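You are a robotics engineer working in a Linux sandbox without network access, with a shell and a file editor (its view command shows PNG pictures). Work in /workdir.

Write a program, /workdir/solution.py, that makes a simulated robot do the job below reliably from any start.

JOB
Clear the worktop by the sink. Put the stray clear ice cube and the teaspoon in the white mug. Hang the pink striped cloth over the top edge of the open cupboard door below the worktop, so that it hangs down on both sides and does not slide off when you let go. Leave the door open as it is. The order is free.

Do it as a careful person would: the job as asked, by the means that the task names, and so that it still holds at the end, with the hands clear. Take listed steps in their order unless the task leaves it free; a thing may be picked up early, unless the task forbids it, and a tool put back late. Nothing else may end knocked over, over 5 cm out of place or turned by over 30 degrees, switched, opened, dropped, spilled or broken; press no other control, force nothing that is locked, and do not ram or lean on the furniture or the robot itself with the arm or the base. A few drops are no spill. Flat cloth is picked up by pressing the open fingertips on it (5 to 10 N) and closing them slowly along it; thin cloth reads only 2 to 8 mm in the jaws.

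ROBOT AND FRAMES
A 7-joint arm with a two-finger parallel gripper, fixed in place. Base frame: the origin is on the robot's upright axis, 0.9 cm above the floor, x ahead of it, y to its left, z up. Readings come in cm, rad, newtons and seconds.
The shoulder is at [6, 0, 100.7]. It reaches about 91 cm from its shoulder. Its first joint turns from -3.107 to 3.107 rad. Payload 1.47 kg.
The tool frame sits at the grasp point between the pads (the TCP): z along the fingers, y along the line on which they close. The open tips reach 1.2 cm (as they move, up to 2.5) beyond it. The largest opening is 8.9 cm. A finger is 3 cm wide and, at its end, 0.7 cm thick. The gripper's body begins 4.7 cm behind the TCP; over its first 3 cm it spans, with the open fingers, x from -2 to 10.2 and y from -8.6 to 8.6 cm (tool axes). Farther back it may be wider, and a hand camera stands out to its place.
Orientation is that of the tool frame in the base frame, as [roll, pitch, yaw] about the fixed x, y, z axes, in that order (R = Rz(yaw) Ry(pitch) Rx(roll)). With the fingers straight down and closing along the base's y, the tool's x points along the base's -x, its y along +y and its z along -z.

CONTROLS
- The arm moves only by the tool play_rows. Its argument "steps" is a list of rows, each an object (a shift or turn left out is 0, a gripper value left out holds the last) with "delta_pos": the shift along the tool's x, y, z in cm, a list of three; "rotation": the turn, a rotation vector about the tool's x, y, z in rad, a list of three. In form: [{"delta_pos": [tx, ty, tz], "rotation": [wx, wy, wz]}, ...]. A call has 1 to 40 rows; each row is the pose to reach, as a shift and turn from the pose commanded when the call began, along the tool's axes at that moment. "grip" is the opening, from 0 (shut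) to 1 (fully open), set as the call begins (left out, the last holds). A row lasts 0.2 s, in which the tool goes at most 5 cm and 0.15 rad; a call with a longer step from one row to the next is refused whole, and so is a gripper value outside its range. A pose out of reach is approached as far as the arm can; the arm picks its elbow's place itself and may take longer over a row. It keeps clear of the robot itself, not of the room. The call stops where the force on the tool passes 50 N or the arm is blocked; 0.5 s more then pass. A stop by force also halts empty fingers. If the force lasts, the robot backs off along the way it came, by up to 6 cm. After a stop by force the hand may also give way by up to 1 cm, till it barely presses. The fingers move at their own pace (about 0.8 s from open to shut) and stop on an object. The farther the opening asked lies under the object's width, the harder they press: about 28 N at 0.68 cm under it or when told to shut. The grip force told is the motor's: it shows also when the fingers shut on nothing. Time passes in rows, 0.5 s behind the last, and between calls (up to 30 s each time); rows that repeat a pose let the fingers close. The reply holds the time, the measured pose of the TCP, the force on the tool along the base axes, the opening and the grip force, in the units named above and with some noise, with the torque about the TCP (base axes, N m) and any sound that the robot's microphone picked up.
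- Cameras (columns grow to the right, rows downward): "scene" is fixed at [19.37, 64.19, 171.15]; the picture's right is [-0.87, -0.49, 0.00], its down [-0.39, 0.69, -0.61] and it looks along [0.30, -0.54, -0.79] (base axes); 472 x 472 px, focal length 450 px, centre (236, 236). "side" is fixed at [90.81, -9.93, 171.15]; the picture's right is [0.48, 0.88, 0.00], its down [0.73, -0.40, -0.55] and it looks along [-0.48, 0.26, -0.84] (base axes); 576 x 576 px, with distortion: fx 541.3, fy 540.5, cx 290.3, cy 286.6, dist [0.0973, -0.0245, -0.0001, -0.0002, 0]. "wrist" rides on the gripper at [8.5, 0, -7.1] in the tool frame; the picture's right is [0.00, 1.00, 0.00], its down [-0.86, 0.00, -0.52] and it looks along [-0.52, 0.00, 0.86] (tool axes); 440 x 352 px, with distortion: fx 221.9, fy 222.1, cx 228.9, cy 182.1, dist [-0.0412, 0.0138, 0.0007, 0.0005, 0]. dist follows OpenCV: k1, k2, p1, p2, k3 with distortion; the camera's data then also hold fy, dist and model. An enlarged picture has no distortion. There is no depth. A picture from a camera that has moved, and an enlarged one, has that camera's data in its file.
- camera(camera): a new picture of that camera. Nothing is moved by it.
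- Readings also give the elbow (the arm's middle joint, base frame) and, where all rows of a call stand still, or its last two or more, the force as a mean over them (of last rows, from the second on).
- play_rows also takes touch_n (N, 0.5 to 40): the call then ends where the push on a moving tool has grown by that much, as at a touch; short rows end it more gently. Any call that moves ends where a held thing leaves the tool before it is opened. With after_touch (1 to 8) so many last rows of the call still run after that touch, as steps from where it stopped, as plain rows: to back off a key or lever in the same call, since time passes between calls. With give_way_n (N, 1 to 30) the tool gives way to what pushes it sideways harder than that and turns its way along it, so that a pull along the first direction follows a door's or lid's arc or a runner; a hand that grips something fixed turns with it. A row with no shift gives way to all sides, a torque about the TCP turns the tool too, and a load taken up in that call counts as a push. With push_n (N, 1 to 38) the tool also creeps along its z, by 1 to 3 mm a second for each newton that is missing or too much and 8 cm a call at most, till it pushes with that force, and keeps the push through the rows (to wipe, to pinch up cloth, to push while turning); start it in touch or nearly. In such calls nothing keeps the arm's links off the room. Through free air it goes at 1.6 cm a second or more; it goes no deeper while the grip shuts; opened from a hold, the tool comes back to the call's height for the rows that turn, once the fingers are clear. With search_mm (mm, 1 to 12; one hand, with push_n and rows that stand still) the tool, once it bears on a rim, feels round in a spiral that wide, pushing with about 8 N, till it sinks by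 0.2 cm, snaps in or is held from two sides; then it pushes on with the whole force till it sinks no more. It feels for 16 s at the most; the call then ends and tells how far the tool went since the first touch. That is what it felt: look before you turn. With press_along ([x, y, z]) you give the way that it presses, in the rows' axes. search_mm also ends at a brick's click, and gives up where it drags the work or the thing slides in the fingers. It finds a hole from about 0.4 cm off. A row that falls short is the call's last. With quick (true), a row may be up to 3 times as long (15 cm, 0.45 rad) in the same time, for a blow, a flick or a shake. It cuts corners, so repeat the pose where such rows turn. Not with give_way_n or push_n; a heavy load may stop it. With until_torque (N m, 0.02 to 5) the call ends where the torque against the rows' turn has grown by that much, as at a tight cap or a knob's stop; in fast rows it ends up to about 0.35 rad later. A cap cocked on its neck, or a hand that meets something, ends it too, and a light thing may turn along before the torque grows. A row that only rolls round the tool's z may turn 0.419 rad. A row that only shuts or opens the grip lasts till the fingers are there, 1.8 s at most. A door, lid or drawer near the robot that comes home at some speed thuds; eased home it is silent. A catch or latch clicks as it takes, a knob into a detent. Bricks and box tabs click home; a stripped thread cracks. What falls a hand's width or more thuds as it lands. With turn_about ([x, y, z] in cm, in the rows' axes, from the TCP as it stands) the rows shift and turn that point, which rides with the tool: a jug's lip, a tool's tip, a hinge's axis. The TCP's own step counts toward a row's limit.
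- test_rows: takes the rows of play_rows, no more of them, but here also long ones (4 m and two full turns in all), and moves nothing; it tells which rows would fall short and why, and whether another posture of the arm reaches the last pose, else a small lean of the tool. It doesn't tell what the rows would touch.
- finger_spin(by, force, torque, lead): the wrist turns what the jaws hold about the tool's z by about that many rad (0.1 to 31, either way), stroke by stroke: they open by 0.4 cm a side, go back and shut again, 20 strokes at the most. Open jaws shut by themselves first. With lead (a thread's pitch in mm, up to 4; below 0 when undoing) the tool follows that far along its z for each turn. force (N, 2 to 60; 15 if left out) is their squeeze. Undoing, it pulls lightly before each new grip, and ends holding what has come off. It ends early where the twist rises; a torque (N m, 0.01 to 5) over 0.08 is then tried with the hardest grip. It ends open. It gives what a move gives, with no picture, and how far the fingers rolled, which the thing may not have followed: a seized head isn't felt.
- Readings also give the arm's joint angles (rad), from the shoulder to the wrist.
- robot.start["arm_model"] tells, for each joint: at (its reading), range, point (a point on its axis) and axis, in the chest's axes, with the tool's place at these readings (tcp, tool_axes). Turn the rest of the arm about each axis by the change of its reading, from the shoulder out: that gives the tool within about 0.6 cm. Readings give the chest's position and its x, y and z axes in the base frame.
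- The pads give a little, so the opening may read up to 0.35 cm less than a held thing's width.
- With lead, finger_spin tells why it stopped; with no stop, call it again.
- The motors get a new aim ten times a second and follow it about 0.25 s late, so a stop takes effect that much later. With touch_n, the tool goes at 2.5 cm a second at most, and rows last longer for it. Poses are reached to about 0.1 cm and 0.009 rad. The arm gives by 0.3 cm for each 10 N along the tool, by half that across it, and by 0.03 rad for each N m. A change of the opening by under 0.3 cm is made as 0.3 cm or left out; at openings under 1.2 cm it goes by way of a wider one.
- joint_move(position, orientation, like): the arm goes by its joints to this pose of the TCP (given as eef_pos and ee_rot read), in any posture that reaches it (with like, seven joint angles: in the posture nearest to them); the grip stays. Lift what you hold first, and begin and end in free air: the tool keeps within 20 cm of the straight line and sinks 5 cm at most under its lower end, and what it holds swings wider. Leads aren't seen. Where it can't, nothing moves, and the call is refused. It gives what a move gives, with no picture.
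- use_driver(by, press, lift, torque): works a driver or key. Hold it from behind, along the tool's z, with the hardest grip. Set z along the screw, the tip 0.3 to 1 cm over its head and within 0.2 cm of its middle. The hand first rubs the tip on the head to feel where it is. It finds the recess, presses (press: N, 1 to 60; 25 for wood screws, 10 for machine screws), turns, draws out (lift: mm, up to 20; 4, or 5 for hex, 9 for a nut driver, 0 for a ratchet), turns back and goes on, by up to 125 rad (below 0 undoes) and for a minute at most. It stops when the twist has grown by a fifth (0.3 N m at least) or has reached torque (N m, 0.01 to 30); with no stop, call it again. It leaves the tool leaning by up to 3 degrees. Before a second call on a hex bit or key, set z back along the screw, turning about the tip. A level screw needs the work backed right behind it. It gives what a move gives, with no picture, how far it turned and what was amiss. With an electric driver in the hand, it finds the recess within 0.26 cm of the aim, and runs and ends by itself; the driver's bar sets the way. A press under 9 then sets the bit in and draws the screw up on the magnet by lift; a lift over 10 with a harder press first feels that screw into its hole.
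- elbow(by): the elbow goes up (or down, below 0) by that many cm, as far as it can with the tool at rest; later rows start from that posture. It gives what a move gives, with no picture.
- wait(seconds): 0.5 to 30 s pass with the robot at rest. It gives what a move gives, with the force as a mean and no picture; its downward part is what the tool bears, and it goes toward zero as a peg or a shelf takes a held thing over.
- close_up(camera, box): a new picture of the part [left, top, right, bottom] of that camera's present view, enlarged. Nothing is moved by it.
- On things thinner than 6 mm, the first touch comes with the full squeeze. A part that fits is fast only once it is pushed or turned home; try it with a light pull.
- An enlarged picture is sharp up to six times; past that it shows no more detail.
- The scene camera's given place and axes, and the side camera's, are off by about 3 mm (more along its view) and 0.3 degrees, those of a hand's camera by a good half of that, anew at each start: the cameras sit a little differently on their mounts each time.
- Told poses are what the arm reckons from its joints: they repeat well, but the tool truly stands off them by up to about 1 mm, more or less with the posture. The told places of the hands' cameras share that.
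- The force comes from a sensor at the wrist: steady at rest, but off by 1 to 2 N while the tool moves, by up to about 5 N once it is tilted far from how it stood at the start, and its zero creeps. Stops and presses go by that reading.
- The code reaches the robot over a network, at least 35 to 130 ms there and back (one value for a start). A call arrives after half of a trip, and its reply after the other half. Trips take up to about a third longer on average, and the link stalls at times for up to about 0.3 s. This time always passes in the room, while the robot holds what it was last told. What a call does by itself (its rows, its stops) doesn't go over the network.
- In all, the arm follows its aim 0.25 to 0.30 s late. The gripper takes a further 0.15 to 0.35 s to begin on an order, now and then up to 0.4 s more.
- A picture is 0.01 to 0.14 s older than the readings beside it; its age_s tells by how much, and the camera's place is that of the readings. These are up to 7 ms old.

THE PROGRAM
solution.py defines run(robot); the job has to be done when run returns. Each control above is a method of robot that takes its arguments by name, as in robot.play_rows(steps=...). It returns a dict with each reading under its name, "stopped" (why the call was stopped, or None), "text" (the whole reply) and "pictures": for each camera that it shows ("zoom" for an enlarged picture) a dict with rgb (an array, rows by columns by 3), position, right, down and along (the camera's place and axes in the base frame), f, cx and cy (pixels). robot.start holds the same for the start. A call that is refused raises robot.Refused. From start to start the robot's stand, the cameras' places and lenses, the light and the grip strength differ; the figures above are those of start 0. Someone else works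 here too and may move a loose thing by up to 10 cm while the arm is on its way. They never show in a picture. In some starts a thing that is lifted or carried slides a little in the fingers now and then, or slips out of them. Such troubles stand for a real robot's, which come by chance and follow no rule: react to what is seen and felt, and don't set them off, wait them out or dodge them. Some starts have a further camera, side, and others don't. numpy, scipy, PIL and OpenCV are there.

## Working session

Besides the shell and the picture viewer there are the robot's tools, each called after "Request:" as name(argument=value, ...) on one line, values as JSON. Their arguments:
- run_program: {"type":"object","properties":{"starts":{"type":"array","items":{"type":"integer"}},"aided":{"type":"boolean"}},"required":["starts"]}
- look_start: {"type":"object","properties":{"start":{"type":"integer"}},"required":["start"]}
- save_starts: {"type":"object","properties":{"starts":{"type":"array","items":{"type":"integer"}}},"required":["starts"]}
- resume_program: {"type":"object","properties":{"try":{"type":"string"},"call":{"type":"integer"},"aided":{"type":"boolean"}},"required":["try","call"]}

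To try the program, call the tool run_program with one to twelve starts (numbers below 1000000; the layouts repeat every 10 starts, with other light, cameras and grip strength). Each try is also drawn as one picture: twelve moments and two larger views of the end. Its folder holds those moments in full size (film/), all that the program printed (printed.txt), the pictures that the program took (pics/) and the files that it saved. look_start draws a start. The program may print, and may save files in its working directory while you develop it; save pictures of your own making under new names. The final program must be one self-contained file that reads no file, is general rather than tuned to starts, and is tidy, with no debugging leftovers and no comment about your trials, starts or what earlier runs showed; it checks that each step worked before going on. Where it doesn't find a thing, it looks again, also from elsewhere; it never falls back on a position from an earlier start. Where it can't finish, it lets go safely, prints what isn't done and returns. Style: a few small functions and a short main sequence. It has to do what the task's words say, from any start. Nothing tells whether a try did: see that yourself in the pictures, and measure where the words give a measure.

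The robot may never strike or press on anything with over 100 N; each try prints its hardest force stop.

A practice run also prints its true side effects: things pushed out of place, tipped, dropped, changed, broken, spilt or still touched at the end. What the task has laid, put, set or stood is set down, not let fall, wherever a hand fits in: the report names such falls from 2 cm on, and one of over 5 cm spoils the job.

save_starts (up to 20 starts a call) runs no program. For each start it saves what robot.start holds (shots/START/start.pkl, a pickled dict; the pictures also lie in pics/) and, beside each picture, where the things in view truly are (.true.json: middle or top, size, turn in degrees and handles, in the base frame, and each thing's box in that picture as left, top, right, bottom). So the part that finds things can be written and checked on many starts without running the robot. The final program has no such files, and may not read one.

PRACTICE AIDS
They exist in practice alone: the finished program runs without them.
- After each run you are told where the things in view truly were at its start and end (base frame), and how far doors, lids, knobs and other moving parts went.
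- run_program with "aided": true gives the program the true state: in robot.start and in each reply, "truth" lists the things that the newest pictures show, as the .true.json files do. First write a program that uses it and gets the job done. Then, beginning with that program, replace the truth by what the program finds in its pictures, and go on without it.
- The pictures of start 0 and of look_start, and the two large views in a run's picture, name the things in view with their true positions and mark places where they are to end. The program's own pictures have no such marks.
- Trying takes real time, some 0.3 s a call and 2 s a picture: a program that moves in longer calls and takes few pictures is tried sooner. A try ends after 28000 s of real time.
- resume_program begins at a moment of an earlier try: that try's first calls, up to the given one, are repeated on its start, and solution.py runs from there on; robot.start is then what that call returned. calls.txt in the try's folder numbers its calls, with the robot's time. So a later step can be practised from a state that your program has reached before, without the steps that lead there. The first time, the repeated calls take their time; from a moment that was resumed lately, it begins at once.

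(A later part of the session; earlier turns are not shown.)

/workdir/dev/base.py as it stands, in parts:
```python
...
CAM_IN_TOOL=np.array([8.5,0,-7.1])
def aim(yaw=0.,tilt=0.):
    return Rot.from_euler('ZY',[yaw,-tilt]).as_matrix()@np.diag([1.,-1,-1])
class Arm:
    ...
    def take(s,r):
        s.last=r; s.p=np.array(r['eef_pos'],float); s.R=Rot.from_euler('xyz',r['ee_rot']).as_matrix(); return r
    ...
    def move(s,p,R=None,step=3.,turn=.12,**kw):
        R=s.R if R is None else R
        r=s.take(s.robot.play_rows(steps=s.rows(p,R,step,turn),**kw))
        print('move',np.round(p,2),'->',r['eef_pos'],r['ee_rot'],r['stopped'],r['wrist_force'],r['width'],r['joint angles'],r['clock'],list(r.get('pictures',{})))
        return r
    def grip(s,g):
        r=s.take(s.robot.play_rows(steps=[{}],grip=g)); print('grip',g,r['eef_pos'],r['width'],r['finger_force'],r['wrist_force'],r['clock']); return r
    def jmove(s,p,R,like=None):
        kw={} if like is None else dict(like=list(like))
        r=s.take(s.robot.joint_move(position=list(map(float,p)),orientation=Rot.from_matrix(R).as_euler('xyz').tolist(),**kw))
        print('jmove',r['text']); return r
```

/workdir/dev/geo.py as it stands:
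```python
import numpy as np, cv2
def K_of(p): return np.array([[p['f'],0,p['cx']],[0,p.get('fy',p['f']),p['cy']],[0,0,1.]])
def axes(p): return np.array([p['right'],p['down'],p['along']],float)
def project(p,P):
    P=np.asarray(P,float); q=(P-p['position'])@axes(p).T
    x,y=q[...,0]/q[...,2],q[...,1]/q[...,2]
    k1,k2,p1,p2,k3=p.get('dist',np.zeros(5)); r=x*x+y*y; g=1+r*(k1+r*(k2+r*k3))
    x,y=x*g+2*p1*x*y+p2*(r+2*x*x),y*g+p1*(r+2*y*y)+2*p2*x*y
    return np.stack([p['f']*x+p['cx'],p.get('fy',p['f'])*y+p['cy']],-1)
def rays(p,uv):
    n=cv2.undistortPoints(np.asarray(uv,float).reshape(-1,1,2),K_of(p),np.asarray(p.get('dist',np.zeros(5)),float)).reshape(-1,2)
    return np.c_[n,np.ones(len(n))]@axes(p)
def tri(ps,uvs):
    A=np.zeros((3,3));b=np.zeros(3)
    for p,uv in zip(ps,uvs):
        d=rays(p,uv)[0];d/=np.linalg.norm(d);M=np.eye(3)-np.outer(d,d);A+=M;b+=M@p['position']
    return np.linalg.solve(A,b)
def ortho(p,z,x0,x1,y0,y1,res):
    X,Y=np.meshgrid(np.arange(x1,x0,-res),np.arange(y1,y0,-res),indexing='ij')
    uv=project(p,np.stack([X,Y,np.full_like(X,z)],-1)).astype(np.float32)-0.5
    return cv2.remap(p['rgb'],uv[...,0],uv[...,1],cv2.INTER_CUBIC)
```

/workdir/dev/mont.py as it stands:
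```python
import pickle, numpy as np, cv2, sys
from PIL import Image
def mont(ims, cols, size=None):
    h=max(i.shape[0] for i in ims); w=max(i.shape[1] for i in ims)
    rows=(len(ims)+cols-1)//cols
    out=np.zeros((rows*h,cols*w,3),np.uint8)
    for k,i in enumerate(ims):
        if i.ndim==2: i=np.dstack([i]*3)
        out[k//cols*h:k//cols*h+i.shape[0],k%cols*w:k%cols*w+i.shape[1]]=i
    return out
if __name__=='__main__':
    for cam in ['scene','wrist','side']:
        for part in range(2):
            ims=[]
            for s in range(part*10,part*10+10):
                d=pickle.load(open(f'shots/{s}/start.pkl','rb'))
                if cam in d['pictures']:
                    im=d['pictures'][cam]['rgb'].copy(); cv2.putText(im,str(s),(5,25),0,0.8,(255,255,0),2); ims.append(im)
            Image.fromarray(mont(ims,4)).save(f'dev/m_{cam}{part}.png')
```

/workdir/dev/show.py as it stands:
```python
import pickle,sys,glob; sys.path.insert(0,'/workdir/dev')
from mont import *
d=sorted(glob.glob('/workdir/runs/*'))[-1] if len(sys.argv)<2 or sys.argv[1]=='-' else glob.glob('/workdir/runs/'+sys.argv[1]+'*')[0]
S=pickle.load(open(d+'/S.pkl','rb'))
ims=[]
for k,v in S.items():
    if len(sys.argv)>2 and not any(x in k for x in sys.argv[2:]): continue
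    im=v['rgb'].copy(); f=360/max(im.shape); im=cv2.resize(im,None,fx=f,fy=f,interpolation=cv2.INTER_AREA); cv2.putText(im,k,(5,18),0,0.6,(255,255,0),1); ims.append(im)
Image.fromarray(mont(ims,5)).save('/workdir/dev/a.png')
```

```bash
cd /workdir; grep -v "^[a-z_ ]*:" runs/003_start0/printed.txt | sed "s/('mug[^)]*)//; s/('[a-z]* sink[^)]*)//g" | cut -c1-220 | head -52; python3 dev/show.py
```

```text
move [ 71.4  14.1 100.1] -> [71.34, 14.14, 100.17] [-3.142, 0.0, -0.068] None [-0.3, -0.2, 0.1] 5.27 [0.176, 0.826, 0.089, 0.735, -0.065, 1.583, 0.304] 7.1 []
    pre [('ice cube', [71.4, 14.1, 91.4], -4.0, 0, [90.1, 92.7]), , ('teaspoon', [59.4, 15.0, 90.8], -4.0, 0, [90.1, 91.5]), , ]
move [71.4 14.1 93.6] -> [71.39, 14.13, 93.58] [-3.142, 0.0, -0.068] None [0.2, 0.0, -0.1] 5.27 [0.164, 0.773, 0.089, 1.014, -0.063, 1.356, 0.309] 8.6 []
move [71.4 14.1 91.1] -> [71.39, 14.16, 92.3] [-3.142, 0.002, -0.068] stopped in row 11: the force on the tool changed by as much as was asked; the commanded pose now lies on the row's line, as far along as the tool got 
table by touch 90.08356401943323 90.1
move [71.4  14.1  93.88] -> [71.36, 14.05, 93.81] [-3.14, 0.0, -0.075] None [0.1, 0.1, -0.8] 5.27 [0.164, 0.768, 0.087, 1.016, -0.061, 1.358, 0.314] 12.2 []
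grip 0.2 [71.42, 14.04, 93.86] 2.58 27.3 [0.1, 0.2, 0.0] 14.2
    gripped [('ice cube', [71.4, 14.1, 91.4], -4.0, 0, [90.1, 92.7]), , ('teaspoon', [59.4, 15.0, 90.8], -4.0, 0, [90.1, 91.5]), , ]
move [ 71.4  14.1 105.1] -> [71.27, 14.07, 102.52] [3.14, 0.002, -0.068] None [0.3, -0.1, -0.3] 2.58 [0.192, 0.962, 0.091, 0.419, -0.077, 1.763, 0.297] 15.9 []
    held [('ice cube', [71.2, 14.1, 100.1], -4.0, 0, [98.8, 101.4]), , ('teaspoon', [59.4, 15.0, 90.8], -4.0, 0, [90.1, 91.5]), , ]
    heldz [('ice cube', [71.2, 14.1, 100.1], -4.0, 0, [98.7, 101.4]), , ('teaspoon', [59.4, 15.0, 90.8], -4.0, 0, [90.1, 91.5]), , ]
move [ 62.57  30.7  105.1 ] -> [62.62, 30.67, 105.09] [3.138, 0.002, -0.07] None [0.3, 0.1, -0.2] 2.58 [0.457, 0.731, 0.091, 0.75, -0.063, 1.665, 0.588] 18.1 []
    overmug [('ice cube', [62.5, 30.7, 102.7], -4.0, 0, [101.4, 104.0]), , ('teaspoon', [59.4, 15.0, 90.8], -4.0, 0, [90.1, 91.5]), ]
move [ 62.57  30.7  100.1 ] -> [62.63, 30.78, 100.21] [-3.138, -0.005, -0.068] None [0.1, 0.1, -0.3] 2.58 [0.443, 0.646, 0.094, 1.04, -0.058, 1.452, 0.593] 20.0 []
    inscene [('ice cube', [62.6, 30.8, 97.8], -4.0, 0, [96.5, 99.1]), , ('teaspoon', [59.4, 15.0, 90.8], -4.0, 0, [90.1, 91.5]), ]
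    inside [('ice cube', [62.6, 30.8, 97.8], -4.0, 0, [96.5, 99.1]), , ('teaspoon', [59.4, 15.0, 90.8], -4.0, 0, [90.1, 91.5]), ]
move [62.57 30.7  95.1 ] -> [62.55, 30.78, 97.31] [-3.14, -0.005, -0.068] stopped in row 22: the force on the tool changed by as much as was asked; the commanded pose now lies on the row's line, as far along as the tool 
tips below rim 4.771789359597378
    touchscene [('ice cube', [62.5, 30.8, 94.9], -4.0, 0, [93.6, 96.2]), , ('teaspoon', [59.4, 15.0, 90.8], -4.0, 0, [90.1, 91.5]), ]
    touchside [('ice cube', [62.5, 30.8, 94.9], -4.0, 0, [93.6, 96.2]), , ('teaspoon', [59.4, 15.0, 90.8], -4.0, 0, [90.1, 91.5]), ]
move [62.55 30.78 97.71] -> [62.49, 30.72, 97.67] [-3.138, 0.009, -0.068] None [-0.1, -0.2, -0.7] 2.58 [0.436, 0.644, 0.096, 1.114, -0.051, 1.393, 0.59] 26.2 []
grip 0.36 [62.51, 30.69, 97.7] 3.2 0.1 [0.8, 0.7, 1.0] 28.3
    released [('ice cube', [62.3, 29.2, 92.1], -11.0, 0, [90.8, 93.4]), , ('teaspoon', [59.4, 15.0, 90.8], -4.0, 0, [90.1, 91.5]), ]
move [ 62.57  30.7  106.1 ] -> [62.58, 30.74, 105.99] [3.142, -0.004, -0.078] None [-0.1, 0.4, -0.6] 3.2 [0.463, 0.742, 0.089, 0.709, -0.061, 1.689, 0.597] 29.6 []
move [ 58.94  30.7  109.64] -> [58.94, 30.69, 109.65] [-3.14, -0.536, 0.005] None [0.1, 0.1, -0.8] 3.2 [0.56, 0.117, 0.058, 1.707, -0.389, 0.901, 0.787] 31.3 []
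    mugz [('ice cube', [62.3, 29.2, 92.1], -12.0, 0, [90.8, 93.4]), , ('teaspoon', [59.4, 15.0, 90.8], -4.0, 0, [90.1, 91.5])]
    spoonscene [('ice cube', [62.3, 29.2, 92.1], -12.0, 0, [90.8, 93.4]), , ('teaspoon', [59.4, 15.0, 90.8], -4.0, 0, [90.1, 91.5])]
    spoonside [('ice cube', [62.3, 29.2, 92.1], -12.0, 0, [90.8, 93.4]), , ('teaspoon', [59.4, 15.0, 90.8], -4.0, 0, [90.1, 91.5])]
move [ 54.46  15.35 106.97] -> [54.39, 15.37, 106.99] [-3.142, -0.7, -0.071] None [0.1, -0.4, -1.0] 2.69 [0.422, -0.307, -0.042, 2.318, -0.585, 0.56, 0.86] 33.4 []
move [54.46 15.35 95.97] -> [54.45, 15.3, 95.98] [3.14, -0.7, -0.073] None [-0.2, -0.2, -1.5] 2.69 [0.271, -0.145, 0.035, 2.45, -0.951, 0.293, 1.229] 34.8 []
    pre_s [('ice cube', [62.3, 29.2, 92.1], -12.0, 0, [90.8, 93.4]), , ('teaspoon', [59.4, 15.0, 90.8], -4.0, 0, [90.1, 91.5]), , ]
move [54.46 15.35 91.97] -> [54.52, 15.35, 92.95] [3.14, -0.7, -0.065] stopped in row 22: the force on the tool changed by as much as was asked; the commanded pose now lies on the row's line, as far along as the tool got
corner z 90.082064547476 90.1
move [54.52 15.35 93.05] -> [54.51, 15.34, 93.05] [3.14, -0.7, -0.065] None [0.1, -0.6, -1.0] 2.69 [0.232, -0.075, 0.049, 2.447, -1.141, 0.239, 1.4] 40.8 []
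grip 0 [54.51, 15.35, 93.04] 0.85 27.8 [0.1, -0.3, -1.0] 42.3
    grip_s [('ice cube', [62.3, 29.2, 92.1], -12.0, 0, [90.8, 93.4]), , ('teaspoon', [59.4, 15.0, 90.8], -5.0, 0, [90.1, 91.6]), , ]
    grip_sscene [('ice cube', [62.3, 29.2, 92.1], -12.0, 0, [90.8, 93.4]), , ('teaspoon', [59.4, 15.0, 90.8], -5.0, 0, [90.1, 91.6]), , ]
    grip_sside [('ice cube', [62.3, 29.2, 92.1], -12.0, 0, [90.8, 93.4]), , ('teaspoon', [59.4, 15.0, 90.8], -5.0, 0, [90.1, 91.6]), , ]
move [54.51 15.35 99.04] -> [54.44, 15.35, 99.0] [3.138, -0.697, -0.063] None [0.1, -0.3, -1.1] 0.85 [0.305, -0.204, 0.021, 2.435, -0.785, 0.351, 1.061] 43.6 []
    lift_s [('ice cube', [62.3, 29.2, 92.1], -12.0, 0, [90.8, 93.4]), , ('teaspoon', [59.4, 15.1, 96.8], -4.0, 0, [96.1, 97.5]), , ]
move [ 54.44  15.35 119.  ] -> [54.53, 15.27, 119.04] [3.14, -0.696, -0.071] None [0.2, -0.7, -1.4] 0.85 [0.426, -0.33, -0.01, 2.011, -0.41, 0.869, 0.656] 45.7 []
move [ 54.53  15.27 119.04] -> [54.47, 15.24, 118.93] [-3.14, 0.194, -0.068] None [-0.3, 0.4, -0.5] 0.85 [0.302, 0.6, -0.105, 0.496, 0.143, 2.231, 0.356] 48.0 []
    turn_s [('ice cube', [62.3, 29.2, 92.1], -12.0, 0, [90.8, 93.4]), , ('teaspoon', [55.8, 15.1, 113.7], -5.0, 51, [107.8, 119.6])]
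    turn_sscene [('ice cube', [62.3, 29.2, 92.1], -12.0, 0, [90.8, 93.4]), , ('teaspoon', [55.8, 15.1, 113.7], -4.0, 51, [107.8, 119.6])]
    turn_sside [('ice cube', [62.3, 29.2, 92.1], -12.0, 0, [90.8, 93.4]), , ('teaspoon', [55.8, 15.1, 113.8], -4.0, 51, [107.9, 119.6])]
move [ 62.25  30.73 114.38] -> [54.53, 15.4, 118.86] [-3.136, 0.197, -0.066] None [0.2, 0.0, 0.1] 0.85 [0.288, 0.63, -0.07, 0.445, 0.133, 2.251, 0.367] 49.5 []
    over_s [('ice cube', [62.3, 29.2, 92.1], -12.0, 0, [90.8, 93.4]), , ('teaspoon', [55.8, 15.4, 113.6], -4.0, 52, [107.7, 119.5])]
move [ 64.25  30.73 106.88] -> [54.62, 15.61, 118.64] [-3.136, 0.199, -0.066] None [0.0, 0.1, -0.5] 0.85 [0.286, 0.668, -0.068, 0.382, 0.138, 2.278, 0.374] 50.5 []
    in_s [('ice cube', [62.3, 29.2, 92.1], -12.0, 0, [90.8, 93.4]), , ('teaspoon', [55.9, 15.6, 113.4], -4.0, 52, [107.5, 119.3])]
Traceback (most recent call last):
```

View /workdir/dev/a.png

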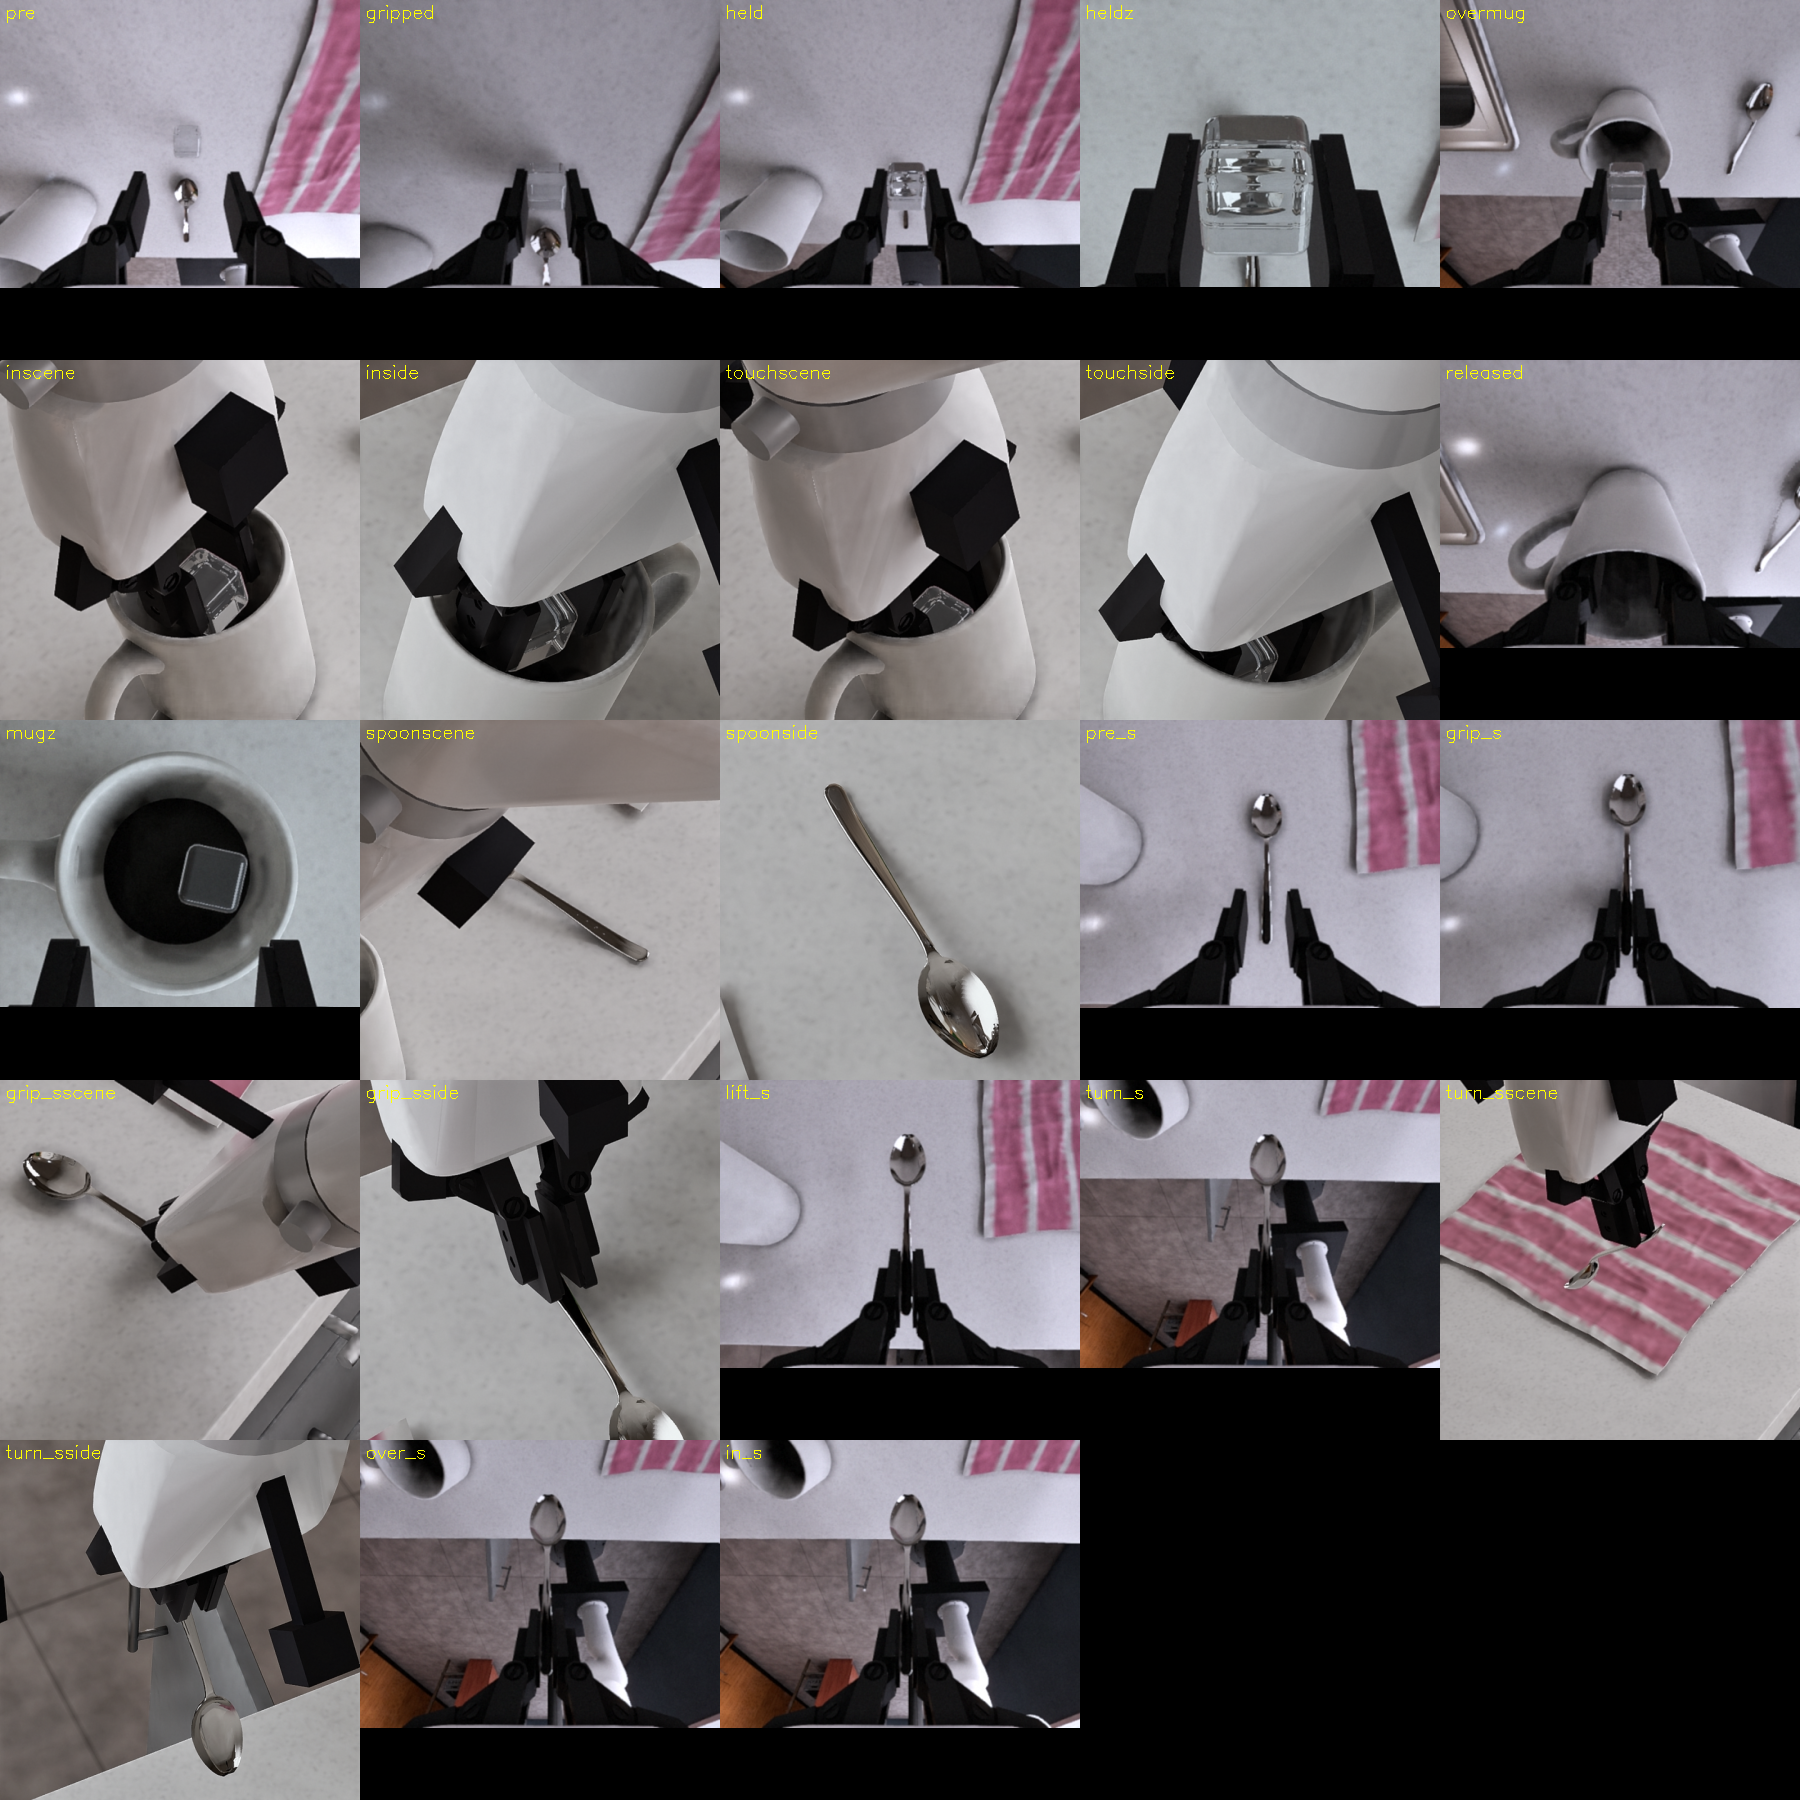

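```bash
cd /workdir; cat >> dev/base.py <<'E'
def tip(w):
    y=3.5465-(8.9-w)/2
    return 1.2+np.sqrt(5.5**2-y*y)-4.2039
class Dev:
    def __init__(s,robot): s.robot=robot; s.S={}
    def shot(s,n,box=None,cam='wrist'):
        r=s.robot.camera(camera=cam) if box is None else s.robot.close_up(camera=cam,box=box)
        s.S[n]=list(r['pictures'].values())[0]
        print('   ',n,[{k:v for k,v in t.items() if k not in('size','box','corners','handles')} for t in r.get('truth',[]) if t['name'] in s.names])
        pickle.dump(s.S,open('S.pkl','wb'))
    def ext(s,n,P,h=40,cams=('scene','side')):
        for cam in cams:
            p=s.robot.start['pictures'][cam]; u,v=project(p,P); W=p['rgb'].shape[0]
            u=np.clip(u,h,W-h-1); v=np.clip(v,h,W-h-1)
            s.shot(n+'_'+cam,[int(u-h),int(v-h),int(u+h),int(v+h)],cam)
E
cat dev/base.py dev/geo.py > solution.py; cat >> solution.py <<'E'
def run(robot):
    a=Arm(robot); D=Dev(robot); D.names=['bar cloth']
    tr={t['name']:t for t in robot.start['truth']}
    R=aim(0,np.radians(31))
    a.jmove(np.array([60,12,140])-R@CAM_IN_TOOL,R,[0.2,-0.2,0,1.4,0,1.3,0.2])
    z0=tr['ice cube']['foot_top_z'][0]
    C=np.array(tr['bar cloth']['own_corners']); e=(C[0]+C[1])/2; d=C[3]-C[0]; d[2]=0; d/=np.linalg.norm(d); yaw=np.arctan2(d[1],d[0])
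    m=np.array(tr['mug']['centre'])
    W=Rot.from_euler('z',yaw-np.arctan2(-3.1,30.2)).as_matrix()
    mid=m+W@(np.array([30,37.3,71.8])-[62.7,32.6,94.9]); u=W@np.array([39.3,-9.7,0]); u/=np.linalg.norm(u); n=np.cross([0,0,1],u)
    variant=int(round(robot.start['eef_pos'][0]*100))
    print(variant)
    if variant==3816: g=e+4.5*d; R=aim(yaw+np.pi/2)
    elif variant==2945: g=e+3*d; R=aim(yaw)
    else:
        dd=(C[3]-C[1]); dd/=np.linalg.norm(dd); g=C[1]+6*dd; R=aim(np.arctan2(dd[1],dd[0]))
    a.move([g[0],g[1],z0+12],R,grip=0.6)
    a.move([g[0],g[1],z0+3.3],R)
    a.move([g[0],g[1],z0+1],R,step=0.15,touch_n=4)
    for gr in (0.6,0.45,0.3,0.15,0):
        r=a.take(robot.play_rows(steps=[{}]*4,grip=gr,push_n=7)); print(gr,r['eef_pos'],r['width'],r['wrist_force'],r['finger_force'],r['stopped'],r['clock'])
    D.shot('pinch'); D.ext('pinch',g,60,['side'])
    a.move(a.p+[0,0,5],step=1)
    D.shot('lift'); D.ext('lift',g,120,['side'])
    a.move([g[0]-4,g[1],z0+22],step=2)
    R=aim(np.arctan2(u[1],u[0]))
    a.move([36,g[1],z0+22],R,step=2)
    D.shot('hang'); D.ext('hang',a.p-[0,0,12],150)
    L=13
    def at(s,h): return mid+s*n+[0,0,h+2.4]
    a.move(at(-12,L+12),step=2)
    a.move(at(-9,L),step=2)
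    D.shot('pre'); D.ext('pre',mid,150)
    a.move(at(0,L),step=1)
    for ang in (30,60,90,110):
        t=np.radians(ang); a.move(at(L*np.sin(t),L*np.cos(t)),step=1)
    D.shot('over'); D.ext('over',mid,150)
    a.grip(0.4)
    a.move(a.p+[0,0,20])
    R=aim(np.arctan2(u[1],u[0]),np.radians(31))
    a.move(mid+[0,0,45]-6*u+12*n-R@CAM_IN_TOOL,R,grip=1)
    D.shot('end1');
    a.move(mid+[0,0,45]-6*u-12*n-R@CAM_IN_TOOL,R,grip=1)
    D.shot('end2'); D.ext('end',mid,150)
E
```

```text
(no output)
```

Request:
run_program(starts=[0,10,4], aided=true)

```text
start 0: the program ran to its end; ended at 61 s after 40 calls; force stops 0; side effects: none; picture: runs/004_start0/film.png
truly, at the start (base frame, cm): ice cube middle [71.4, 14.1, 91.4], turned -4.0 degrees; mug middle [62.7, 32.6, 94.9], turned 86.0 degrees; teaspoon middle [59.4, 15.0, 90.8], turned -4.0 degrees; bar cloth middle [72.5, -10.1, 90.2], its own corners [[58.2, 6.9, 90.4], [55.7, -23.3, 90.3], [85.9, -26.4, 90.3], [88.4, 3.8, 90.2]], 100% lying open
truly, at the end (base frame, cm): ice cube middle [71.4, 14.1, 91.4], turned -4.0 degrees; mug middle [62.7, 32.6, 94.9], turned 86.0 degrees; teaspoon middle [59.4, 15.0, 90.8], turned -4.0 degrees; bar cloth middle [30.2, 37.5, 66.3], its own corners [[44.7, 35.1, 56.6], [16.5, 42.1, 61.4], [27.7, 35.5, 58.9], [39.2, 33.4, 60.4]], 14% lying open
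truly, parts that move: top sink unit drawer slides from 0 (shut) to 475 (open) mm: 0 at the start, 0 to 0 on the way, 0 at the end; second sink unit drawer slides from 0 (shut) to 475 (open) mm: 0 at the start, 0 to 0 on the way, 0 at the end; right sink unit sink cupboard door turns from 0 (shut) to 94 (open) degrees: 80.5 at the start, 80.5 to 80.5 on the way, 80.5 at the end
0.243] None [0.2, -0.1, -0.5] 0.24 [0.117, 0.45, 0.998, 2.039, -0.482, 0.904, 1.621] 45.2 []
move [32.7  48.23 80.7 ] -> [32.71, 48.14, 80.61] [-3.138, 0.001, -0.243] None [0.3, -0.2, -0.2] 0.24 [0.316, 0.67, 0.857, 1.866, -0.639, 0.902, 1.721] 47.2 []
move [33.12 49.92 74.2 ] -> [33.14, 49.95, 74.23] [-3.138, 0.001, -0.243] None [-0.1, 0.0, -0.1] 0.24 [0.436, 0.824, 0.733, 1.784, -0.728, 0.826, 1.768] 49.3 []
move [32.93 49.16 69.75] -> [32.9, 49.16, 69.74] [-3.138, 0.001, -0.243] None [0.0, -0.2, -0.2] 0.24 [0.456, 0.899, 0.681, 1.794, -0.805, 0.749, 1.815] 50.9 []
    over [{'name': 'bar cloth', 'centre': [30.8, 40.0, 68.0], 'top_z': 73.2, 'own_corners': [[38.8, 42.8, 58.5], [22.7, 43.8, 60.8], [27.9, 35.2, 59.1], [39.0, 33.6, 60.3]], 'lies_open': 0.32}]
    over_scene [{'name': 'bar cloth', 'centre': [30.8, 40.0, 68.0], 'top_z': 73.2, 'own_corners': [[38.8, 42.8, 58.5], [22.8, 43.6, 60.8], [27.9, 35.2, 59.0], [39.0, 33.6, 60.3]], 'lies_open': 0.32}]
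    over_side [{'name': 'bar cloth', 'centre': [30.8, 40.0, 68.0], 'top_z': 73.2, 'own_corners': [[38.8, 42.8, 58.5], [22.8, 43.7, 60.8], [27.9, 35.2, 59.0], [39.0, 33.7, 60.3]], 'lies_open': 0.32}]
grip 0.4 [32.87, 49.14, 69.78] 3.54 0.1 [0.1, 0.0, -0.2] 52.6
move [32.87 49.14 89.78] -> [32.87, 49.1, 89.83] [-3.138, 0.001, -0.243] None [0.2, -0.2, -0.1] 3.54 [0.281, 0.552, 0.948, 1.756, -0.497, 1.093, 1.637] 54.7 []
move [ 23.53  51.26 106.34] -> [23.68, 51.3, 106.25] [3.136, -0.543, -0.238] None [0.0, 0.0, -0.8] 8.87 [0.724, 0.358, 0.927, 1.52, -0.796, 1.602, 1.941] 57.5 []
    end1 [{'name': 'bar cloth', 'centre': [30.2, 37.5, 66.3], 'top_z': 73.2, 'own_corners': [[44.7, 35.1, 56.6], [16.5, 42.1, 61.4], [27.7, 35.5, 58.9], [39.2, 33.4, 60.4]], 'lies_open': 0.14}]
move [ 17.78  27.96 106.34] -> [17.67, 28.02, 106.27] [-3.138, -0.539, -0.25] None [0.1, 0.1, -1.0] 8.87 [0.74, -0.757, 0.607, 2.386, -0.136, 1.354, 1.494] 60.9 []
    end2 [{'name': 'bar cloth', 'centre': [30.2, 37.5, 66.3], 'top_z': 73.2, 'own_corners': [[44.7, 35.1, 56.6], [16.5, 42.1, 61.4], [27.7, 35.5, 58.9], [39.2, 33.4, 60.4]], 'lies_open': 0.14}]
    end_scene [{'name': 'bar cloth', 'centre': [30.2, 37.5, 66.3], 'top_z': 73.2, 'own_corners': [[44.7, 35.1, 56.6], [16.5, 42.1, 61.4], [27.7, 35.5, 58.9], [39.2, 33.4, 60.4]], 'lies_open': 0.14}]
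    end_side [{'name': 'bar cloth', 'centre': [30.2, 37.5, 66.3], 'top_z': 73.2, 'own_corners': [[44.7, 35.1, 56.6], [16.5, 42.1, 61.4], [27.7, 35.5, 58.9], [39.2, 33.4, 60.4]], 'lies_open': 0.14}]

start 10: the program ran to its end; ended at 56 s after 40 calls; force stops 0; side effects: none; picture: runs/004_start10/film.png
truly, at the start (base frame, cm): ice cube middle [71.4, 14.1, 91.4], turned -4.0 degrees; mug middle [62.7, 32.6, 94.9], turned 86.0 degrees; teaspoon middle [59.4, 15.0, 90.8], turned -4.0 degrees; bar cloth middle [72.5, -10.1, 90.2], its own corners [[58.2, 6.9, 90.4], [55.7, -23.3, 90.3], [85.9, -26.4, 90.3], [88.4, 3.8, 90.2]], 100% lying open
truly, at the end (base frame, cm): ice cube middle [71.4, 14.1, 91.4], turned -4.0 degrees; mug middle [62.7, 32.6, 94.9], turned 86.0 degrees; teaspoon middle [59.4, 15.0, 90.8], turned -4.0 degrees; bar cloth middle [32.0, 37.1, 67.3], its own corners [[22.1, 41.3, 59.9], [25.5, 40.1, 71.2], [25.1, 36.3, 59.0], [34.5, 35.2, 60.0]], 14% lying open
truly, parts that move: top sink unit drawer slides from 0 (shut) to 475 (open) mm: 0 at the start, 0 to 0 on the way, 0 at the end; second sink unit drawer slides from 0 (shut) to 475 (open) mm: 0 at the start, 0 to 0 on the way, 0 at the end; right sink unit sink cupboard door turns from 0 (shut) to 94 (open) degrees: 80.5 at the start, 80.5 to 80.5 on the way, 80.5 at the end
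8, 0.0, -0.241] None [0.0, 0.0, 0.0] 0.79 [0.225, 0.391, 0.874, 2.044, -0.389, 0.881, 1.559] 41.3 []
move [32.7  48.23 80.7 ] -> [32.81, 48.22, 80.72] [3.138, 0.0, -0.241] None [0.4, -0.4, -0.4] 0.79 [0.412, 0.616, 0.738, 1.862, -0.532, 0.874, 1.655] 43.3 []
move [33.12 49.92 74.2 ] -> [33.0, 49.93, 74.22] [3.138, 0.0, -0.241] None [0.0, -0.8, -0.3] 0.79 [0.503, 0.785, 0.653, 1.787, -0.644, 0.799, 1.723] 45.4 []
move [32.93 49.16 69.75] -> [32.94, 49.19, 69.69] [3.138, 0.0, -0.241] None [0.0, 0.2, -0.2] 0.79 [0.536, 0.857, 0.585, 1.796, -0.696, 0.71, 1.752] 47.0 []
    over [{'name': 'bar cloth', 'centre': [32.3, 38.9, 68.6], 'top_z': 73.3, 'own_corners': [[24.3, 43.4, 60.1], [25.5, 40.1, 71.6], [24.9, 36.3, 59.3], [34.9, 35.0, 60.0]], 'lies_open': 0.23}]
    over_scene [{'name': 'bar cloth', 'centre': [32.3, 38.9, 68.6], 'top_z': 73.3, 'own_corners': [[24.2, 43.5, 60.1], [25.5, 40.1, 71.6], [24.9, 36.3, 59.3], [34.9, 35.1, 60.0]], 'lies_open': 0.23}]
    over_side [{'name': 'bar cloth', 'centre': [32.3, 38.9, 68.6], 'top_z': 73.3, 'own_corners': [[24.3, 43.5, 60.1], [25.5, 40.1, 71.6], [24.9, 36.3, 59.3], [34.9, 35.1, 60.0]], 'lies_open': 0.23}]
grip 0.4 [32.95, 49.19, 69.7] 3.6 0.1 [0.0, 0.0, -0.3] 48.8
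move [32.95 49.19 89.7 ] -> [33.0, 49.11, 89.76] [3.138, 0.0, -0.241] None [0.2, -0.6, -0.4] 3.6 [0.379, 0.501, 0.819, 1.751, -0.412, 1.073, 1.581] 50.8 []
move [ 23.53  51.26 106.34] -> [23.52, 51.28, 106.34] [-3.134, -0.541, -0.246] None [0.2, -0.5, -0.4] 8.88 [0.808, 0.312, 0.805, 1.534, -0.744, 1.562, 1.922] 53.0 []
    end1 [{'name': 'bar cloth', 'centre': [32.0, 37.1, 67.3], 'top_z': 73.3, 'own_corners': [[22.1, 41.3, 59.9], [25.5, 40.1, 71.2], [25.1, 36.3, 59.0], [34.5, 35.2, 60.0]], 'lies_open': 0.14}]
move [ 17.78  27.96 106.34] -> [17.71, 27.89, 106.39] [-3.142, -0.541, -0.241] None [-0.1, -0.3, -0.5] 8.88 [0.794, -0.737, 0.569, 2.386, -0.171, 1.363, 1.518] 55.7 []
    end2 [{'name': 'bar cloth', 'centre': [32.0, 37.1, 67.3], 'top_z': 73.3, 'own_corners': [[22.1, 41.3, 59.9], [25.5, 40.1, 71.2], [25.1, 36.3, 59.0], [34.5, 35.2, 60.0]], 'lies_open': 0.14}]
    end_scene [{'name': 'bar cloth', 'centre': [32.0, 37.1, 67.3], 'top_z': 73.3, 'own_corners': [[22.1, 41.3, 59.9], [25.5, 40.1, 71.2], [25.1, 36.3, 59.0], [34.5, 35.2, 60.0]], 'lies_open': 0.14}]
    end_side [{'name': 'bar cloth', 'centre': [32.0, 37.1, 67.3], 'top_z': 73.3, 'own_corners': [[22.1, 41.3, 59.9], [25.5, 40.1, 71.2], [25.1, 36.3, 59.0], [34.5, 35.2, 60.0]], 'lies_open': 0.14}]

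start 4: the program ran to its end; ended at 59 s after 40 calls; force stops 0; side effects: none; picture: runs/004_start4/film.png
truly, at the start (base frame, cm): ice cube middle [67.1, 9.7, 92.7], turned -5.0 degrees; mug middle [58.6, 28.3, 96.1], turned 85.0 degrees; teaspoon middle [55.2, 10.7, 92.1], turned -5.0 degrees; bar cloth middle [68.0, -14.6, 91.4], its own corners [[53.8, 2.5, 91.6], [51.1, -27.6, 91.5], [81.3, -30.9, 91.5], [84.0, -0.8, 91.4]], 100% lying open
truly, at the end (base frame, cm): ice cube middle [67.1, 9.7, 92.7], turned -5.0 degrees; mug middle [58.6, 28.3, 96.1], turned 85.0 degrees; teaspoon middle [55.2, 10.7, 92.1], turned -5.0 degrees; bar cloth middle [27.9, 29.8, 68.4], its own corners [[25.2, 27.0, 70.2], [28.4, 31.8, 51.8], [25.6, 27.4, 69.6], [32.6, 24.3, 59.1]], 17% lying open
truly, parts that move: top sink unit drawer slides from 0 (shut) to 475 (open) mm: 0 at the start, 0 to 0 on the way, 0 at the end; second sink unit drawer slides from 0 (shut) to 475 (open) mm: 0 at the start, 0 to 0 on the way, 0 at the end; right sink unit sink cupboard door turns from 0 (shut) to 94 (open) degrees: 90 at the start, 90 to 90 on the way, 90 at the end
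-0.002, -0.249] None [0.0, -0.4, 0.2] 0.21 [-0.799, -0.264, 1.841, 2.257, 0.34, 0.843, 1.068] 44.7 []
move [28.7  44.13 81.9 ] -> [28.69, 44.16, 81.91] [3.14, 0.0, -0.249] None [0.1, -0.4, 0.2] 0.21 [-1.105, -0.527, 2.142, 2.089, 0.602, 0.845, 0.925] 46.8 []
move [29.13 45.81 75.4 ] -> [29.1, 45.84, 75.39] [-3.142, 0.0, -0.249] None [0.0, -0.2, 0.3] 0.21 [-1.251, -0.691, 2.314, 2.023, 0.749, 0.759, 0.85] 48.8 []
move [28.94 45.05 70.95] -> [28.99, 44.99, 70.92] [3.14, 0.0, -0.249] None [0.3, -0.2, 0.5] 0.21 [-1.302, -0.773, 2.395, 2.032, 0.85, 0.681, 0.778] 50.4 []
    over [{'name': 'bar cloth', 'centre': [28.1, 32.5, 70.7], 'top_z': 74.7, 'own_corners': [[25.1, 26.9, 70.2], [24.4, 48.2, 68.4], [25.4, 27.2, 69.5], [32.4, 24.3, 59.2]], 'lies_open': 0.28}]
    over_scene [{'name': 'bar cloth', 'centre': [28.1, 32.5, 70.7], 'top_z': 74.7, 'own_corners': [[25.1, 26.8, 70.3], [24.4, 48.2, 68.4], [25.4, 27.2, 69.5], [32.4, 24.3, 59.2]], 'lies_open': 0.28}]
    over_side [{'name': 'bar cloth', 'centre': [28.1, 32.5, 70.7], 'top_z': 74.7, 'own_corners': [[25.1, 26.8, 70.3], [24.4, 48.2, 68.4], [25.4, 27.2, 69.5], [32.4, 24.2, 59.2]], 'lies_open': 0.28}]
grip 0.4 [28.97, 44.99, 70.94] 3.51 0.1 [0.2, 0.0, 0.7] 52.1
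move [28.97 44.99 90.94] -> [28.89, 45.05, 90.94] [-3.142, -0.002, -0.249] None [0.2, 0.0, 0.1] 3.51 [-0.986, -0.398, 1.979, 1.979, 0.424, 1.038, 1.045] 54.1 []
move [ 19.55  47.21 107.54] -> [19.71, 47.16, 107.54] [3.14, -0.541, -0.251] None [1.1, 0.1, 0.1] 8.88 [-0.414, -0.274, 1.789, 1.716, -0.278, 1.407, 1.682] 56.4 []
    end1 [{'name': 'bar cloth', 'centre': [27.9, 29.8, 68.4], 'top_z': 74.6, 'own_corners': [[25.2, 27.0, 70.2], [28.4, 31.8, 51.8], [25.6, 27.4, 69.6], [32.6, 24.3, 59.1]], 'lies_open': 0.17}]
move [ 13.65  23.95 107.54] -> [13.66, 23.96, 107.59] [-3.138, -0.539, -0.25] None [0.4, 0.2, 0.4] 8.88 [-0.529, 0.857, 2.628, 2.325, -0.735, 2.021, 2.407] 58.8 []
    end2 [{'name': 'bar cloth', 'centre': [27.9, 29.8, 68.4], 'top_z': 74.6, 'own_corners': [[25.2, 27.0, 70.2], [28.4, 31.8, 51.8], [25.6, 27.4, 69.6], [32.6, 24.3, 59.1]], 'lies_open': 0.17}]
    end_scene [{'name': 'bar cloth', 'centre': [27.9, 29.8, 68.4], 'top_z': 74.6, 'own_corners': [[25.2, 27.0, 70.2], [28.4, 31.8, 51.8], [25.6, 27.4, 69.6], [32.6, 24.3, 59.1]], 'lies_open': 0.17}]
    end_side [{'name': 'bar cloth', 'centre': [27.9, 29.8, 68.4], 'top_z': 74.6, 'own_corners': [[25.2, 27.0, 70.2], [28.4, 31.8, 51.8], [25.6, 27.4, 69.6], [32.6, 24.3, 59.1]], 'lies_open': 0.17}]
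```

```bash
cd /workdir; for s in 0 10 4; do grep -E "^0(\.[0-9]+)? " runs/004_start$s/printed.txt | cut -c1-120; python3 dev/show.py 004_start$s lift_side hang_scene pre_scene over_scene end1 end2 end_scene end_side; cp dev/a.png dev/a$s.png; done; python3 -c "
from PIL import Image; import numpy as np
Image.fromarray(np.vstack([np.array(Image.open(f'dev/a{s}.png')) for s in (0,10,4)])).resize((1400,1680)).save('dev/a.png')"
```

```text
0.6 [61.43, -8.68, 92.45] 5.37 [-1.1, -0.7, 7.6] 1.3 None 12.2
0.45 [61.46, -8.67, 92.64] 3.84 [-0.5, -0.6, 6.2] 1.3 None 14.3
0.3 [61.43, -8.66, 92.72] 2.55 [0.2, -0.2, 6.9] 0.4 None 16.3
0.15 [61.47, -8.67, 92.72] 1.19 [-0.1, 0.2, 7.0] 0.1 None 20.4
0 [61.48, -8.65, 92.69] 0.24 [-1.3, 0.1, 7.2] 28.0 None 25.8
0.6 [60.04, -8.47, 92.52] 5.31 [-0.4, 0.0, 7.2] 0.8 None 13.0
0.45 [60.09, -8.56, 92.72] 3.96 [-0.6, -0.2, 7.3] 1.6 None 15.2
0.3 [60.07, -8.55, 92.78] 2.61 [-0.1, -0.2, 7.0] 0.2 None 17.5
0.15 [60.09, -8.54, 92.79] 1.25 [0.1, 0.0, 7.1] 0.0 None 19.7
0 [60.06, -8.54, 92.78] 0.79 [1.0, -0.6, 7.0] 15.6 None 21.8
0.6 [55.81, -23.78, 93.6] 5.31 [0.0, -0.1, 6.2] 1.0 None 13.2
0.45 [55.88, -23.8, 93.8] 3.84 [0.5, 1.1, 6.4] 1.7 None 15.2
0.3 [55.88, -23.83, 93.89] 2.61 [-0.6, 0.5, 7.3] 1.0 None 17.3
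0.15 [55.89, -23.83, 93.9] 1.29 [-0.3, 0.6, 7.2] 0.7 None 19.3
0 [55.91, -23.85, 93.85] 0.27 [-0.4, 0.7, 7.2] 3.6 None 25.5
```

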